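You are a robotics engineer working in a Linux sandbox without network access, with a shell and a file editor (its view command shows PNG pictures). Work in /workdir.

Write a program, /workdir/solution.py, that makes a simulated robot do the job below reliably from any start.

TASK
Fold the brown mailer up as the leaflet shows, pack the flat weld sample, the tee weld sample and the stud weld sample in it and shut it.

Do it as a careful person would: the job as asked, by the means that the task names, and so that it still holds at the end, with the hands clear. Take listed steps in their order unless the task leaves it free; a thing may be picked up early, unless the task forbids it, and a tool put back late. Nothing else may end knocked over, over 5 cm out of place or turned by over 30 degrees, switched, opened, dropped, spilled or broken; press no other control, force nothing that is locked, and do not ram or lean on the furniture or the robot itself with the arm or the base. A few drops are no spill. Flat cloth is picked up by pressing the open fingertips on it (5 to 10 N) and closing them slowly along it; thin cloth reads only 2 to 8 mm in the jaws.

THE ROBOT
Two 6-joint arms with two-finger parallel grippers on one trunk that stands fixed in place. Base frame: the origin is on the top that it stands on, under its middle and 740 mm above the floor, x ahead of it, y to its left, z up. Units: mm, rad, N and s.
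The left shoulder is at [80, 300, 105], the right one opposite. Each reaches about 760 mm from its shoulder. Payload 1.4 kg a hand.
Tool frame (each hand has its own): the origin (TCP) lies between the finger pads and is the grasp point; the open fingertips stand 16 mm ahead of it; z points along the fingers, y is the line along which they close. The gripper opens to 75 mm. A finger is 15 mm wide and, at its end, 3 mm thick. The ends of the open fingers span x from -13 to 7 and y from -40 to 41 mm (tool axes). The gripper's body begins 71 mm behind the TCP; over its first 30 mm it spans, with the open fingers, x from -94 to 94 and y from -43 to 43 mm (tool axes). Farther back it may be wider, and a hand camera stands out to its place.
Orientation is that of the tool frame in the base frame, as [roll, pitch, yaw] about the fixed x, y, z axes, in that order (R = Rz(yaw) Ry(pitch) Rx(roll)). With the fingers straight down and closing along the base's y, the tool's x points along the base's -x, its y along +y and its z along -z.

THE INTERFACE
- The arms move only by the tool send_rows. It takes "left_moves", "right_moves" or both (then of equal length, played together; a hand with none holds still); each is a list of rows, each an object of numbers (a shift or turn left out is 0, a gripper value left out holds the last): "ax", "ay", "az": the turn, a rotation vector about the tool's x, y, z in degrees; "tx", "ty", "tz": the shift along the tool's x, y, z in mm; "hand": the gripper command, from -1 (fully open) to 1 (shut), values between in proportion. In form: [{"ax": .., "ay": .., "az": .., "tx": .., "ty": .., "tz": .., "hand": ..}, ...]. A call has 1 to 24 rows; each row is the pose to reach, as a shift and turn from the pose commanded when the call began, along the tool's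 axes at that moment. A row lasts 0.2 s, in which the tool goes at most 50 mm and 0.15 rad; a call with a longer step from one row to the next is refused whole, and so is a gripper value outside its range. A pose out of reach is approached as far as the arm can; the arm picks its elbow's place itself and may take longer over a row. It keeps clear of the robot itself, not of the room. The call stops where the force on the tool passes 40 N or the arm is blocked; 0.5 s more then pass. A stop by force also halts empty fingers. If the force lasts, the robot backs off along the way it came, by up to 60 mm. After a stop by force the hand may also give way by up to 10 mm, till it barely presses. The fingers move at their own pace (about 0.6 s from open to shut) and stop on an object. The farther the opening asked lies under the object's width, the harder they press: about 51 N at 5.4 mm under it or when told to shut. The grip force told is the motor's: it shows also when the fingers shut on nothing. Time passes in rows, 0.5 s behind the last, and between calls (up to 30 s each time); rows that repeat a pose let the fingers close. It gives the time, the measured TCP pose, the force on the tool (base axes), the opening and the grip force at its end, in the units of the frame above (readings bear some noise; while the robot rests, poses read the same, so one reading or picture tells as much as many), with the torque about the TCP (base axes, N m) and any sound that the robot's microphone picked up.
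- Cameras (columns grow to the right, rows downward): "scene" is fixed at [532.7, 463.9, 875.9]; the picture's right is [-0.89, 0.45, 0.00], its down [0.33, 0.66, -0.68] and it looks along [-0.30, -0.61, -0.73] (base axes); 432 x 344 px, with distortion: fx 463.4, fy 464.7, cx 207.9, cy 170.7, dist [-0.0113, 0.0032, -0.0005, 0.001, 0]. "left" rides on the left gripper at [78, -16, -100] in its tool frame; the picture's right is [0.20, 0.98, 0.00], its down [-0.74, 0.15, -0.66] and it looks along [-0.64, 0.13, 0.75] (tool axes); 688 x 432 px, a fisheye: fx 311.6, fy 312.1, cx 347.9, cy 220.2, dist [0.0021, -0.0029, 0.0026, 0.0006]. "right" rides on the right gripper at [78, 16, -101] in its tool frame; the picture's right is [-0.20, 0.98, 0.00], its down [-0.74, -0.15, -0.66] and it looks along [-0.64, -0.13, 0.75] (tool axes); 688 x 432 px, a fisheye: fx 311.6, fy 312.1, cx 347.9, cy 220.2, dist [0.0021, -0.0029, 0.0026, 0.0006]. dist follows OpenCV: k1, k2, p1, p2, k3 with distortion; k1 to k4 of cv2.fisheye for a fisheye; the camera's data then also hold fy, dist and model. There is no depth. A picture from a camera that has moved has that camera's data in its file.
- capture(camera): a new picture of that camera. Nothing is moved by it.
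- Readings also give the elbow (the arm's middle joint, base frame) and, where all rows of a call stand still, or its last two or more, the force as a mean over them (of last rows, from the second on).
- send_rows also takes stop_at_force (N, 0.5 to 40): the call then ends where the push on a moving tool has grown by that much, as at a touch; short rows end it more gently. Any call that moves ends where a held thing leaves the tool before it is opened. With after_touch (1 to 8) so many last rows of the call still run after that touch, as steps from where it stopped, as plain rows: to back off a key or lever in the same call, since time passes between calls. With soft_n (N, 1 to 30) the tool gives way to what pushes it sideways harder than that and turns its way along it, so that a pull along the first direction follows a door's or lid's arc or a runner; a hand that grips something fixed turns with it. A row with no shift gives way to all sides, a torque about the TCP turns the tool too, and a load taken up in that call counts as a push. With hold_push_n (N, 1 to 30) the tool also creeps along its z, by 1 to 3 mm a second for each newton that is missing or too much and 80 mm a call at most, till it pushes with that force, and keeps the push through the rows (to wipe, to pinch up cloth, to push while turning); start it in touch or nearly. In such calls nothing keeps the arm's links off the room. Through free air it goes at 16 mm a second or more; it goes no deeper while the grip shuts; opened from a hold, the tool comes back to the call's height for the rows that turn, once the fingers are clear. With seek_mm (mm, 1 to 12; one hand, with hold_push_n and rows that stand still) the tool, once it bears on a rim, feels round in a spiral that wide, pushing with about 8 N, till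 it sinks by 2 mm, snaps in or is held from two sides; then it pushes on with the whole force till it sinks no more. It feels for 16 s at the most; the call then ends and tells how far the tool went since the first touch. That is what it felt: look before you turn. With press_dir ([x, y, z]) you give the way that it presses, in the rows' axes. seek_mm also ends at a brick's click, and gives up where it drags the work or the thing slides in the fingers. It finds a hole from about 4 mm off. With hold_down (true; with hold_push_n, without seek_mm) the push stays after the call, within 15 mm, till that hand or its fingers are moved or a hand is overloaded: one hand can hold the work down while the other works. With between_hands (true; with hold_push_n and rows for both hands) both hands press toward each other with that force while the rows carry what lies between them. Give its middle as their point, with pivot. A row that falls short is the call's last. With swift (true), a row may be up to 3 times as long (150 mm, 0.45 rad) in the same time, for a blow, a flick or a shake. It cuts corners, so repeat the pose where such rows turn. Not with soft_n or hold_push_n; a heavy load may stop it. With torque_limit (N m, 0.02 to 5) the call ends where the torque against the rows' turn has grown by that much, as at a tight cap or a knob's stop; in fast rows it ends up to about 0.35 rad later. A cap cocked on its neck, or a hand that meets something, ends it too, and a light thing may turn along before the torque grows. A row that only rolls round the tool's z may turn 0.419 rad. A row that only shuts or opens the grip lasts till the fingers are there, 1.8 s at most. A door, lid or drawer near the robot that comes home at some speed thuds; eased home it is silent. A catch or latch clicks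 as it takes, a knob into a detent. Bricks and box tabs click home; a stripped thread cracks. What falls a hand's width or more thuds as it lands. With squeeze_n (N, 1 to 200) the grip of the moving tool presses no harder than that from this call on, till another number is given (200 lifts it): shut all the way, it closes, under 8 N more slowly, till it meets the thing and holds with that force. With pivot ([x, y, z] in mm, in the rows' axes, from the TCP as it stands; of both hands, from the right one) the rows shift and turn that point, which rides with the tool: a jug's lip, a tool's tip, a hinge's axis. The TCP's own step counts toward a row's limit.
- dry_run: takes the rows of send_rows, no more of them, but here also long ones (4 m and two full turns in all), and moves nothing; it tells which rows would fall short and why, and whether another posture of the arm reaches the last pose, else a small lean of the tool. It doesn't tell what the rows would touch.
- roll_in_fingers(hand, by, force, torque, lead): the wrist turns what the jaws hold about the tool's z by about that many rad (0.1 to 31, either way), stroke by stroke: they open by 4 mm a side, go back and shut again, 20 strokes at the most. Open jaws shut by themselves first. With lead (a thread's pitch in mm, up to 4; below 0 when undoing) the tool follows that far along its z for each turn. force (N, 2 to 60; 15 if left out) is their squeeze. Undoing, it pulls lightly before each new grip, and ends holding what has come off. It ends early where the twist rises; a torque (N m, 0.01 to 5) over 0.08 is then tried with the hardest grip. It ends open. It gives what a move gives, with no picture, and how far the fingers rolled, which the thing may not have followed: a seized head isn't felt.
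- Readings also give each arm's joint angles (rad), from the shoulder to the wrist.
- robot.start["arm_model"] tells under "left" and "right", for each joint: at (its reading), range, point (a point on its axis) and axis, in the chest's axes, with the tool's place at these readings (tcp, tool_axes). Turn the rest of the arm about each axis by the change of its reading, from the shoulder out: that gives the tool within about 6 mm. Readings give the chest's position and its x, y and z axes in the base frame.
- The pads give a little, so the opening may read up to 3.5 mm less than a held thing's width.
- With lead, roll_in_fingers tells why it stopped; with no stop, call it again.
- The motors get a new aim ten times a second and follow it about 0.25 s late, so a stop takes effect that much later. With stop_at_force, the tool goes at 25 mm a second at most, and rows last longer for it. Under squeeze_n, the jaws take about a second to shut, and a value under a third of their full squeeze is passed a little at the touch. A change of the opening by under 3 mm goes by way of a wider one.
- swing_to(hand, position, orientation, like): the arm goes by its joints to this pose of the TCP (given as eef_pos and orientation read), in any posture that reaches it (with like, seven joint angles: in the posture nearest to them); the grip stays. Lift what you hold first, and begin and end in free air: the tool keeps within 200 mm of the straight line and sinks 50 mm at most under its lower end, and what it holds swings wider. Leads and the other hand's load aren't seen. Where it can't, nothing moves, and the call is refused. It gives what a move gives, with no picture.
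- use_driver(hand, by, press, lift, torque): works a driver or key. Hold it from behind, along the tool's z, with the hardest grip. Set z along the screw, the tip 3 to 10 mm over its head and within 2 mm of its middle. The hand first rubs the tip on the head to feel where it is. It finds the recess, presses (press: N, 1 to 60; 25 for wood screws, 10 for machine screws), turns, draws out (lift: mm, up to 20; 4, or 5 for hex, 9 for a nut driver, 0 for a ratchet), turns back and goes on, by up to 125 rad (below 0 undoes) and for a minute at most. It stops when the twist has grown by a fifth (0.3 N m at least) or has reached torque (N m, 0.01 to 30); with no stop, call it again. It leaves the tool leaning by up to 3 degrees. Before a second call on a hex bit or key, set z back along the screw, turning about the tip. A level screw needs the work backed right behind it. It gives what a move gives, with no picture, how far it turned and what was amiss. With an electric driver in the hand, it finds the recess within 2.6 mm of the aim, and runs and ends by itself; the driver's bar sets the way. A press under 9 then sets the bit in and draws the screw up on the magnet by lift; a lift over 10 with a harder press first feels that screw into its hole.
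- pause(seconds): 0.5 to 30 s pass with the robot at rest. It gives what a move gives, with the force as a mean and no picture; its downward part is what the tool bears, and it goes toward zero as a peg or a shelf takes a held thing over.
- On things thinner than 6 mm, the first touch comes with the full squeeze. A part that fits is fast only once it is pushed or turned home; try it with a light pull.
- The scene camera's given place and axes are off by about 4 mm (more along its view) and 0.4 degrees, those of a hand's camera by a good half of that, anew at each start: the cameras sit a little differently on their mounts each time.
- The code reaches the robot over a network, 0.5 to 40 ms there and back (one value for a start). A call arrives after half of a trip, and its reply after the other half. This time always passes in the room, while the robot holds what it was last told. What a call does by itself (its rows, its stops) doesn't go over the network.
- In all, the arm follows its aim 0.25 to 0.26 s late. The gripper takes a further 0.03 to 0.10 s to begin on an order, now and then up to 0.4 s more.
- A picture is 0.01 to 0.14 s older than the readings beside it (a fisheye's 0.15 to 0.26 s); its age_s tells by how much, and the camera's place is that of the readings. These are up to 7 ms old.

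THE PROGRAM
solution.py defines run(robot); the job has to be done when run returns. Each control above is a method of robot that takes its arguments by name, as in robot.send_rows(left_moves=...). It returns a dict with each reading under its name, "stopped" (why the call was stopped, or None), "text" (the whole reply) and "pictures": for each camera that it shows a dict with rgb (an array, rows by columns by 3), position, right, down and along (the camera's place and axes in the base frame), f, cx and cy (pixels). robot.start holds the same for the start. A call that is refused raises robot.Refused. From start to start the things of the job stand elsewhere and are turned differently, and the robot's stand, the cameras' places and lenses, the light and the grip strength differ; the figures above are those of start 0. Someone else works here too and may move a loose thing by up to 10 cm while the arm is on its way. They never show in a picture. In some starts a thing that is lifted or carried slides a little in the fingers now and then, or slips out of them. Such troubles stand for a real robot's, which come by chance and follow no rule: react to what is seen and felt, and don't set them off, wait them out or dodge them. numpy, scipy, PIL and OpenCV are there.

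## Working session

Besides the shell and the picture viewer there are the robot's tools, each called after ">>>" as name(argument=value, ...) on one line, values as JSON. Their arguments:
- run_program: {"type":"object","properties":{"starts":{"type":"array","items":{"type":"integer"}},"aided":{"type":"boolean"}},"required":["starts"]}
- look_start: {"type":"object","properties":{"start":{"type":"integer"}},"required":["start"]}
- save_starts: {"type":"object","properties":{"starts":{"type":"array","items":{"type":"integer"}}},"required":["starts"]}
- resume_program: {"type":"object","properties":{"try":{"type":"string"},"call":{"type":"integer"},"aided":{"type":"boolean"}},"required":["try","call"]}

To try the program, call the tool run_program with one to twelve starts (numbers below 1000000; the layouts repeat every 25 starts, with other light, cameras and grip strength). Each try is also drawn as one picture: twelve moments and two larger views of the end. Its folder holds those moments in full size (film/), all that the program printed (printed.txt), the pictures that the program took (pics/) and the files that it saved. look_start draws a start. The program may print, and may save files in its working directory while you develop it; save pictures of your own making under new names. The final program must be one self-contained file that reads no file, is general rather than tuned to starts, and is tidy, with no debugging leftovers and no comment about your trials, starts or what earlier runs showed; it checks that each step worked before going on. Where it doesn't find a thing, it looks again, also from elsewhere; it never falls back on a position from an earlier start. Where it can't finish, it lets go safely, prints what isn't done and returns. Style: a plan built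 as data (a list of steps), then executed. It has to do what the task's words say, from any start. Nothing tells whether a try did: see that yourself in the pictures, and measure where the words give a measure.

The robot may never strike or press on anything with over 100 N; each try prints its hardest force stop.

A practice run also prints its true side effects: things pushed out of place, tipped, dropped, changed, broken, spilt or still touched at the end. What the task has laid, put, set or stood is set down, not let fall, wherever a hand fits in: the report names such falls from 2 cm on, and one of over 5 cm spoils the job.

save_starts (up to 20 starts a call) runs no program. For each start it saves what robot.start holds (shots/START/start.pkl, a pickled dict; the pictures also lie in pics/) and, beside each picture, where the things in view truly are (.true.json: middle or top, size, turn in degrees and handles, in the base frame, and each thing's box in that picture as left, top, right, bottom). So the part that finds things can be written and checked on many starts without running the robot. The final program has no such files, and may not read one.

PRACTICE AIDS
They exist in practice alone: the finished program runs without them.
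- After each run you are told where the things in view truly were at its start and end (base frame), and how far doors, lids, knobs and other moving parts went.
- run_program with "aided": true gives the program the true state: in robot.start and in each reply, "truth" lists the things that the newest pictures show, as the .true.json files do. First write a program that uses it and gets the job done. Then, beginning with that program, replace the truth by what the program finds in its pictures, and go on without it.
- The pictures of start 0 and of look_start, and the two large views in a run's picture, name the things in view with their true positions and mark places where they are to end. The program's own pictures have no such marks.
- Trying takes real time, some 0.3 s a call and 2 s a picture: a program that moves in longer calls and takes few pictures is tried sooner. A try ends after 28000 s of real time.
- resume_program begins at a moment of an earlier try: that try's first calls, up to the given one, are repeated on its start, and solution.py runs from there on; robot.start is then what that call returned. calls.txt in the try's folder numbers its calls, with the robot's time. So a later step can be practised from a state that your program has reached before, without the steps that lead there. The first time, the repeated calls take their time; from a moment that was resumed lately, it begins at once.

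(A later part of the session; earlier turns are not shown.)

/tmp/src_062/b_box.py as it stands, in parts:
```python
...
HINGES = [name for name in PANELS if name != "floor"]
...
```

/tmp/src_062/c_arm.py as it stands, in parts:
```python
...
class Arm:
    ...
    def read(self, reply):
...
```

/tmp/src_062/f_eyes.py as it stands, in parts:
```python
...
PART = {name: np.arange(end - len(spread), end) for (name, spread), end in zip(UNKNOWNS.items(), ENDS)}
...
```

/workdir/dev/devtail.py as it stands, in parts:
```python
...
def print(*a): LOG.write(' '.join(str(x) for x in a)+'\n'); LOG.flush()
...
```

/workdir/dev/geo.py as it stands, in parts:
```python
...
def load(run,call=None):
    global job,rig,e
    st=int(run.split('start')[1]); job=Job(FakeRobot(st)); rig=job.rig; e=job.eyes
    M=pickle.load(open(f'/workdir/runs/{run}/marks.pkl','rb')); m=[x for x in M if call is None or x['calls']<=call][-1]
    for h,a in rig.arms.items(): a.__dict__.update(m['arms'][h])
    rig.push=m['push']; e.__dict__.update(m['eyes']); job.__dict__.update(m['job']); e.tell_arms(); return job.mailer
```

```bash
cd /workdir; cat > /tmp/p1.py <<'EOF'
exec(open('/workdir/dev/ol.py').read())
for d in sorted(glob.glob('/workdir/runs/06[12]_*')):
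    try: S=pickle.load(open(d+'/shots.pkl','rb'))
    except Exception as e: continue
    print('--',d[-11:])
    for s in S:
        if 'post' not in s: continue
        T=s['truth'][1]; P=dict(zip(HINGES,s['post'][0][PART['angles']])); Q=dict(zip(HINGES,s['prior'][0][PART['angles']]))
        for side in '-+':
            k=['outer'+side,'top'+side,'inner'+side]
            key=tuple(round(T[n]/4) for n in k)
            if T[k[0]]>20 and globals().get('last'+side)!=key and s['cam']!='scene':
                globals()['last'+side]=key
                print(s['call'],side,'T %d %d %d'%tuple(T[n] for n in k),'| est %d %d %d'%tuple(P[n] for n in k),'' if s['post'][1] else 'FAIL',end=' ;; ')
    print()
EOF
python3 /tmp/p1.py | cut -c1-700
```

```text
-- /061_start0

-- /061_start1
538 - T 38 0 40 | est 38 0 39  ;; 555 - T 90 44 42 | est 49 48 42  ;; 576 - T 88 58 88 | est 90 78 102 FAIL ;; 579 - T 52 43 64 | est 90 78 102 FAIL ;; 597 - T 47 46 68 | est 90 78 102 FAIL ;; 601 - T 41 43 64 | est 90 78 102 FAIL ;; 618 - T 46 45 65 | est 90 88 92 FAIL ;; 
-- 061_start11
445 - T 41 0 28 | est 43 -2 36 FAIL ;; 464 - T 51 1 28 | est 52 46 32 FAIL ;; 495 - T 51 14 29 | est 46 68 41  ;; 532 - T 50 19 29 | est 48 42 32  ;; 
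-- 061_start12

-- /061_start3
576 - T 41 1 35 | est 40 -1 40  ;; 593 - T 51 47 35 | est 48 46 41  ;; 613 - T 89 76 102 | est 88 78 102  ;; 628 - T 89 84 94 | est 89 88 92  ;; 657 + T 40 0 35 | est 39 -3 40  ;; 675 + T 90 45 37 | est 50 49 45  ;; 693 + T 89 73 105 | est 89 78 102  ;; 709 + T 89 88 91 | est 89 88 92  ;; 
-- /061_start7
471 - T 41 0 32 | est 39 0 36  ;; 488 - T 51 47 33 | est 49 46 38  ;; 513 - T 51 53 34 | est 49 46 38 FAIL ;; 
-- /062_start0
453 - T 40 0 37 | est 40 -1 39  ;; 469 - T 51 45 38 | est 48 46 42  ;; 514 - T 89 77 101 | est 89 78 101  ;; 530 - T 89 93 85 | est 89 88 92  ;; 547 - T 90 94 86 | est 89 88 92  ;; 559 - T 90 93 86 | est 89 88 92  ;; 559 + T 43 0 28 | est 42 -4 33  ;; 576 + T 90 46 29 | est 49 44 33  ;; 609 + T 89 79 99 | est 90 78 101  ;; 627 - T 89 92 87 | est 89 88 92  ;; 627 + T 89 92 86 | est 90 88 92  ;; 
-- /062_start1
507 - T 40 0 35 | est 40 1 34  ;; 523 - T 90 44 36 | est 48 47 37  ;; 566 - T 89 79 99 | est 90 78 101  ;; 584 - T 89 93 85 | est 90 88 92  ;; 601 - T 90 94 86 | est 89 88 92  ;; 614 - T 90 93 86 | est 89 88 92  ;; 614 + T 39 0 38 | est 38 -3 42  ;; 631 + T 90 45 40 | est 51 45 44  ;; 676 - T 90 94 86 | est 89 88 92  ;; 676 + T 89 75 103 | est 90 78 101  ;; 693 - T 89 92 87 | est 89 88 92  ;; 693 + T 89 93 86 | est 89 88 92  ;; 910 - T 89 89 89 | est 88 92 93 FAIL ;; 
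-- 062_start11

-- 062_start12
453 - T 39 0 37 | est 38 0 38  ;; 471 - T 90 47 39 | est 49 47 43  ;; 506 - T 89 81 98 | est 89 78 101  ;; 522 - T 89 93 86 | est 89 88 92  ;; 540 - T 90 93 87 | est 89 88 92  ;; 553 + T 44 0 28 | est 42 -2 33  ;; 570 + T 90 45 29 | est 51 44 34  ;; 598 + T 89 79 99 | est 89 79 101  ;; 616 - T 89 92 87 | est 89 88 92  ;; 616 + T 89 92 87 | est 89 88 92  ;; 
-- 062_start17
479 - T 39 0 37 | est 39 -1 39  ;; 495 - T 51 47 40 | est 48 48 43  ;; 542 - T 89 78 100 | est 90 79 101  ;; 560 - T 89 93 86 | est 90 88 92  ;; 577 - T 90 93 87 | est 89 88 92  ;; 590 + T 38 0 38 | est 38 -3 43  ;; 607 + T 90 46 41 | est 50 46 44  ;; 648 + T 89 74 104 | est 90 79 101  ;; 665 - T 89 92 87 | est 89 88 92  ;; 665 + T 89 92 87 | est 90 88 92  ;; 
-- 062_start24
469 - T 45 1 26 | est 42 -1 30  ;; 485 - T 90 46 27 | est 49 45 31  ;; 531 - T 88 66 69 | est 89 78 101  ;; 546 - T 48 52 66 | est 89 87 91  ;; 571 - T 27 52 72 | est 89 87 91  ;; 621 - T 23 48 65 | est 89 87 91  ;; 646 - T 24 39 56 | est 89 88 92  ;; 669 - T 24 38 52 | est 89 87 91  ;; 694 - T 24 38 54 | est 90 88 92  ;; 707 - T 24 38 52 | est 90 88 92 FAIL ;; 
-- /062_start3
454 - T 43 0 28 | est 41 -2 33  ;; 470 - T 51 46 31 | est 50 46 35  ;; 514 - T 52 46 70 | est 51 52 64  ;; 544 - T 55 -17 134 | est 52 48 52 FAIL ;; 547 - T 41 -12 131 | est 52 48 52 FAIL ;; 547 + T 24 0 55 | est 0 1 54 FAIL ;; 598 - T 35 1 71 | est 43 46 47  ;; 628 - T 49 -41 109 | est 52 48 52 FAIL ;; 631 - T 37 -28 97 | est 52 48 52 FAIL ;; 631 + T 20 1 55 | est 0 1 54 FAIL ;; 
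-- /062_start5
435 - T 38 0 39 | est 38 -1 40  ;; 452 - T 51 47 41 | est 49 47 45  ;; 493 - T 89 76 102 | est 90 78 101  ;; 511 - T 89 93 86 | est 90 88 92  ;; 528 - T 90 93 86 | est 89 88 92  ;; 542 + T 41 0 35 | est 40 -2 39  ;; 559 + T 51 45 35 | est 49 45 39  ;; 606 + T 89 76 102 | est 90 78 101  ;; 622 - T 89 92 86 | est 89 88 92  ;; 622 + T 89 92 86 | est 90 88 92  ;; 
-- /062_start7
430 - T 42 0 31 | est 41 0 35  ;; 446 - T 51 46 32 | est 49 46 36  ;; 486 - T 89 80 99 | est 90 78 101  ;; 502 - T 89 93 85 | est 90 88 92  ;; 520 - T 90 94 86 | est 89 88 92  ;; 532 - T 90 93 86 | est 89 88 92  ;; 532 + T 39 0 38 | est 38 -2 42  ;; 548 + T 90 45 40 | est 50 46 45  ;; 593 + T 89 75 103 | est 90 78 101  ;; 610 - T 89 92 86 | est 89 88 92  ;; 610 + T 89 93 86 | est 89 88 92  ;; 
-- /062_start9
478 - T 43 1 29 | est 42 -2 33  ;; 495 - T 51 38 30 | est 54 14 41  ;; 513 - T 51 38 27 | est 54 13 49  ;; 530 - T 51 38 30 | est 54 11 54  ;; 550 - T 90 46 31 | est 52 44 54 FAIL ;; 553 - T 90 45 31 | est 52 44 54 FAIL ;; 601 - T 89 66 75 | est 89 78 101  ;; 616 - T 49 51 68 | est 89 87 91  ;; 641 - T 24 42 64 | est 89 88 92 FAIL ;; 674 - T 24 35 55 | est 89 87 91  ;; 
```

```bash
cd /workdir; dev/L 062 3 514 548; echo; dev/L 062 9 478 530 | head -40; echo; dev/L 062 24 529 547
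```

```text
514 look l s41 d 0,1,0 back ear+:77/83 top-:52/47 inner-:65/70 back=92
-- 514 roll_in
515 l -100,-34,135 e 0,4,1 F 0,-3,-3 w37.2/0 
516 l -123,-7,135 e -3,-2,-5 F 3,-3,-3 w44.2/0 
517 l -123,-7,67 e -1,-4,-2 F 0,0,3 w44.2/0 
518 l -123,-7,67 e -1,2,0 F 0,0,2 w44.2/0 
519 l -123,-7,67 e 0,1,-1 F 0,3,1 w44.2/0 
520 l -72,-7,49 e -10,3,-2 F -10,-4,7 w57.1/5 be-=97 fe-=103 outer-=60 top-=32 inner-=87 
522 r 87,22,32 e 0,0,-1 F 2,0,16 w2.4/58 M260,-19,-124 be-=94 fe-=94 top-=35 inner-=84 
523 l -75,-6,30 e 2,8,12 F -17,-12,17 w57.4/8 M260,-24,-124 be-=90 fe-=134 outer-=72 top-=18 inner-=100 
523 l -75,-6,30 e 2,8,12 F -17,-12,17 w57.4/8 
524 l -80,-8,22 e 7,9,17 F -23,-13,22 w53.6/50 M260,-28,-125 outer-=75 top-=-13 inner-=128 
526 r 78,17,32 e 11,4,-2 F 7,1,16 w3.1/58 M261,-30,-126 fe-=132 top-=-17 inner-=132 
526 l -81,-12,22 e 8,13,23 F -7,-10,10 w53.3/48 STOP stopped in row 2 (left hand): the force on the tool passed its limit at 44 N 
528 r 76,17,32 e 12,4,-2 F 7,3,18 w3.2/57 M262,-32,-127 fe-=129 top-=-22 inner-=136 
528 l -99,-16,13 e 24,18,34 F -13,-5,12 w48.7/58 STOP stopped in row 5 (left hand): the force on the tool passed its limit at 46 N
529 l -74,2,47 e 0,0,0 F -12,-6,12 w48.3/58 
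531 r 80,17,32 e 8,4,-2 F 12,3,14 w2.9/58 M264,-29,-127 fe-=102 top-=-9 inner-=126 
531 l -76,-12,18 e 5,14,22 F -3,-12,16 w56.7/33 STOP stopped in row 5 (left hand): the force on the tool passed its limit at 40 N 
533 r 80,17,32 e 8,4,-2 F 8,3,17 w2.8/58 fe-=95 top-=-14 inner-=130 
533 l -95,-13,8 e 25,15,32 F -1,-9,16 w56.2/55 STOP stopped in row 5 (left hand): the force on the tool passed its limit at 47 N (
534 l -71,2,40 e 0,0,0 F -2,-10,16 w56.1/55 fe-=92 
535 l -76,-12,18 e 5,12,14 F -7,-16,33 w56.6/37 be+=81 fe-=89 top-=-9 inner-=126 
537 r 80,17,32 e 8,3,-2 F 7,4,17 w2.8/57 
537 l -76,-12,18 e 6,15,20 F -2,-11,16 w56.7/38 STOP stopped in row 2 (left hand): the force on the tool passed its limit at 40 N 
539 r 81,18,32 e 8,3,-1 F 7,-1,18 w2.7/58 top-=-14 inner-=130 
539 l -94,-13,8 e 24,17,29 F 1,-8,17 w56.0/54 STOP stopped in row 5 (left hand): the force on the tool passed its limit at 49 N (t
540 l -71,3,37 e 0,0,0 F 0,-9,16 w56.1/54 
541 l -64,-13,37 e -9,18,0 F 4,11,-2 w55.6/51 M268,-9,-126 outer-=71 top-=-19 inner-=134 
542 l -59,-12,86 e -12,16,-9 F 3,7,-14 w54.9/47 M261,32,-118 t13z21 be+=88 outer+=13 be-=87 fe-=87 outer-=56 
544 look l FAILED s-288 d -1,-45,-6 back ear+:77/88 outer+:0/13 back ear-:90/87 front ear-:90/87 outer-:52/56 top-:48/-17 inner-:5
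545 l -57,-14,120 e -10,16,-8 F 4,10,-13 w54.2/55 M255,59,-115 t25z38 outer+=25 outer-=41 top-=-13 
547 look l FAILED s-280 d 5,-72,-9 back ear+:77/88 outer+:0/25 back ear-:90/86 front ear-:90/86 outer-:52/41 top-:48/-13 inner-:52

478 look l s203 d -1,0,0 back ear+:77/80 top+:-4/1 inner+:46/42 top-:-2/1 inner-:34/30 
482 l -91,-8,72 e -3,2,-4 F -5,6,1 w0.0/29 outer-=88 
486 l -88,-8,71 e 3,0,2 F -4,5,3 w0.0/29 outer-=90 top-=6 inner-=44 
487 l -87,-8,71 e 4,0,1 F -4,3,6 w0.0/29 top-=11 inner-=52 
488 l -85,-8,71 e 4,-1,0 F -7,5,12 w0.0/29 top-=18 
489 l -83,-8,69 e 5,-1,0 F -7,4,11 w0.0/29 top-=40 inner-=44 
490 l -81,-8,67 e 4,-1,1 F -6,2,11 w0.0/28 top-=52 inner-=36 
491 l -81,-8,65 e 4,-1,2 F -4,-2,10 w0.0/29 top-=66 inner-=31 
492 wait top-=68
493 l -111,-8,125 e 2,6,3 F 2,-4,-1 w0.0/29 outer-=52 top-=38 
495 look l s81 d -1,0,0 back ear+:76/80 top+:-4/1 inner+:46/42 top-:14/38 inner-:42/30 
502 l -85,-9,71 e 0,-2,0 F -6,4,0 w0.0/29 outer-=88 
504 l -87,-9,71 e 3,-1,-1 F -2,3,3 w0.0/29 be+=80 wing-=-2 
505 l -86,-9,71 e 4,-1,-2 F -3,5,7 w0.0/29 outer-=90 top-=45 
506 l -84,-9,71 e 4,-2,-3 F -6,5,10 w0.0/29 top-=60 inner-=24 
507 l -82,-9,69 e 3,-2,-2 F -7,4,12 w0.0/28 top-=64 inner-=21 
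510 wait top-=67
511 l -109,-9,125 e 0,9,0 F 2,-5,-1 w0.0/29 outer-=52 top-=38 inner-=27 
513 look l s85 d -2,-1,0 back ear+:76/80 top+:-4/1 inner+:46/42 top-:13/38 inner-:49/27 
519 l -85,-7,70 e -1,-2,-1 F -7,4,2 w0.0/28 outer-=89 
522 l -86,-7,71 e 2,-2,-3 F -5,2,8 w0.0/28 top-=44 
523 l -84,-7,71 e 1,-3,-3 F -9,1,12 w0.0/29 top-=51 inner-=23 
524 l -81,-7,69 e 1,-3,-3 F -9,0,15 w0.0/29 top-=60 inner-=18 
525 l -80,-7,67 e 0,-3,-1 F -10,-1,17 w0.0/28 top-=64 
527 wait top-=68 inner-=20
528 l -110,-7,125 e 0,9,0 F 1,-4,-2 w0.0/29 outer-=52 top-=38 inner-=30 
530 look l s83 d -2,0,-1 back ear+:76/81 top+:-4/1 inner+:46/42 outer-:55/52 top-:11/38 inner-:55/30 

529 l -99,-39,86 e 1,3,0 F 1,0,-4 w37.8/0 wing-=0 inner-=71 
531 look l s113 d -1,2,0 back ear+:75/84 top+:-3/1 inner+:42/38 top-:79/66 inner-:101/70 
532 l -99,-39,110 e 2,4,1 F 0,0,-3 w37.8/0 inner-=68 
# route l 14 rows margin 5, 0.0s
533 l -83,-11,110 e 2,0,1 F -2,-6,-4 w0.0/46 outer-=88 
536 l -83,-11,67 e 1,2,0 F 0,0,2 w0.0/46 top-=64 
537 l -83,-11,63 e 0,2,1 F 0,1,18 w0.0/45 top-=79 inner-=53 
538 l -83,-11,63 e 0,1,-1 F 0,-1,21 w0.0/46 top-=84 inner-=49 
539 l -83,-11,63 e -1,0,-4 F -1,-1,23 w0.0/46 inner-=47 
540 l -83,-11,71 e 1,4,-3 F 0,-1,-3 w0.0/46 fe-=87 outer-=62 top-=52 inner-=60 
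541 l -83,-11,100 e 1,6,-1 F -1,-1,-2 w0.0/45 outer-=52 top-=49 
544 l -85,-33,63 e -2,-9,0 F 1,-3,9 w34.0/0 fe-=82 outer-=48 top-=53 inner-=67 
546 look l s134 d -1,2,0 back ear+:75/84 top+:-3/1 inner+:41/38 front ear-:90/82 outer-:90/48 top-:88/53 inner-:92/67 
547 l -84,-22,39 e -16,-10,0 F -2,-5,10 w34.6/3 M268,-25,-124 fe-=84 outer-=16 top-=77 inner-=63 
```

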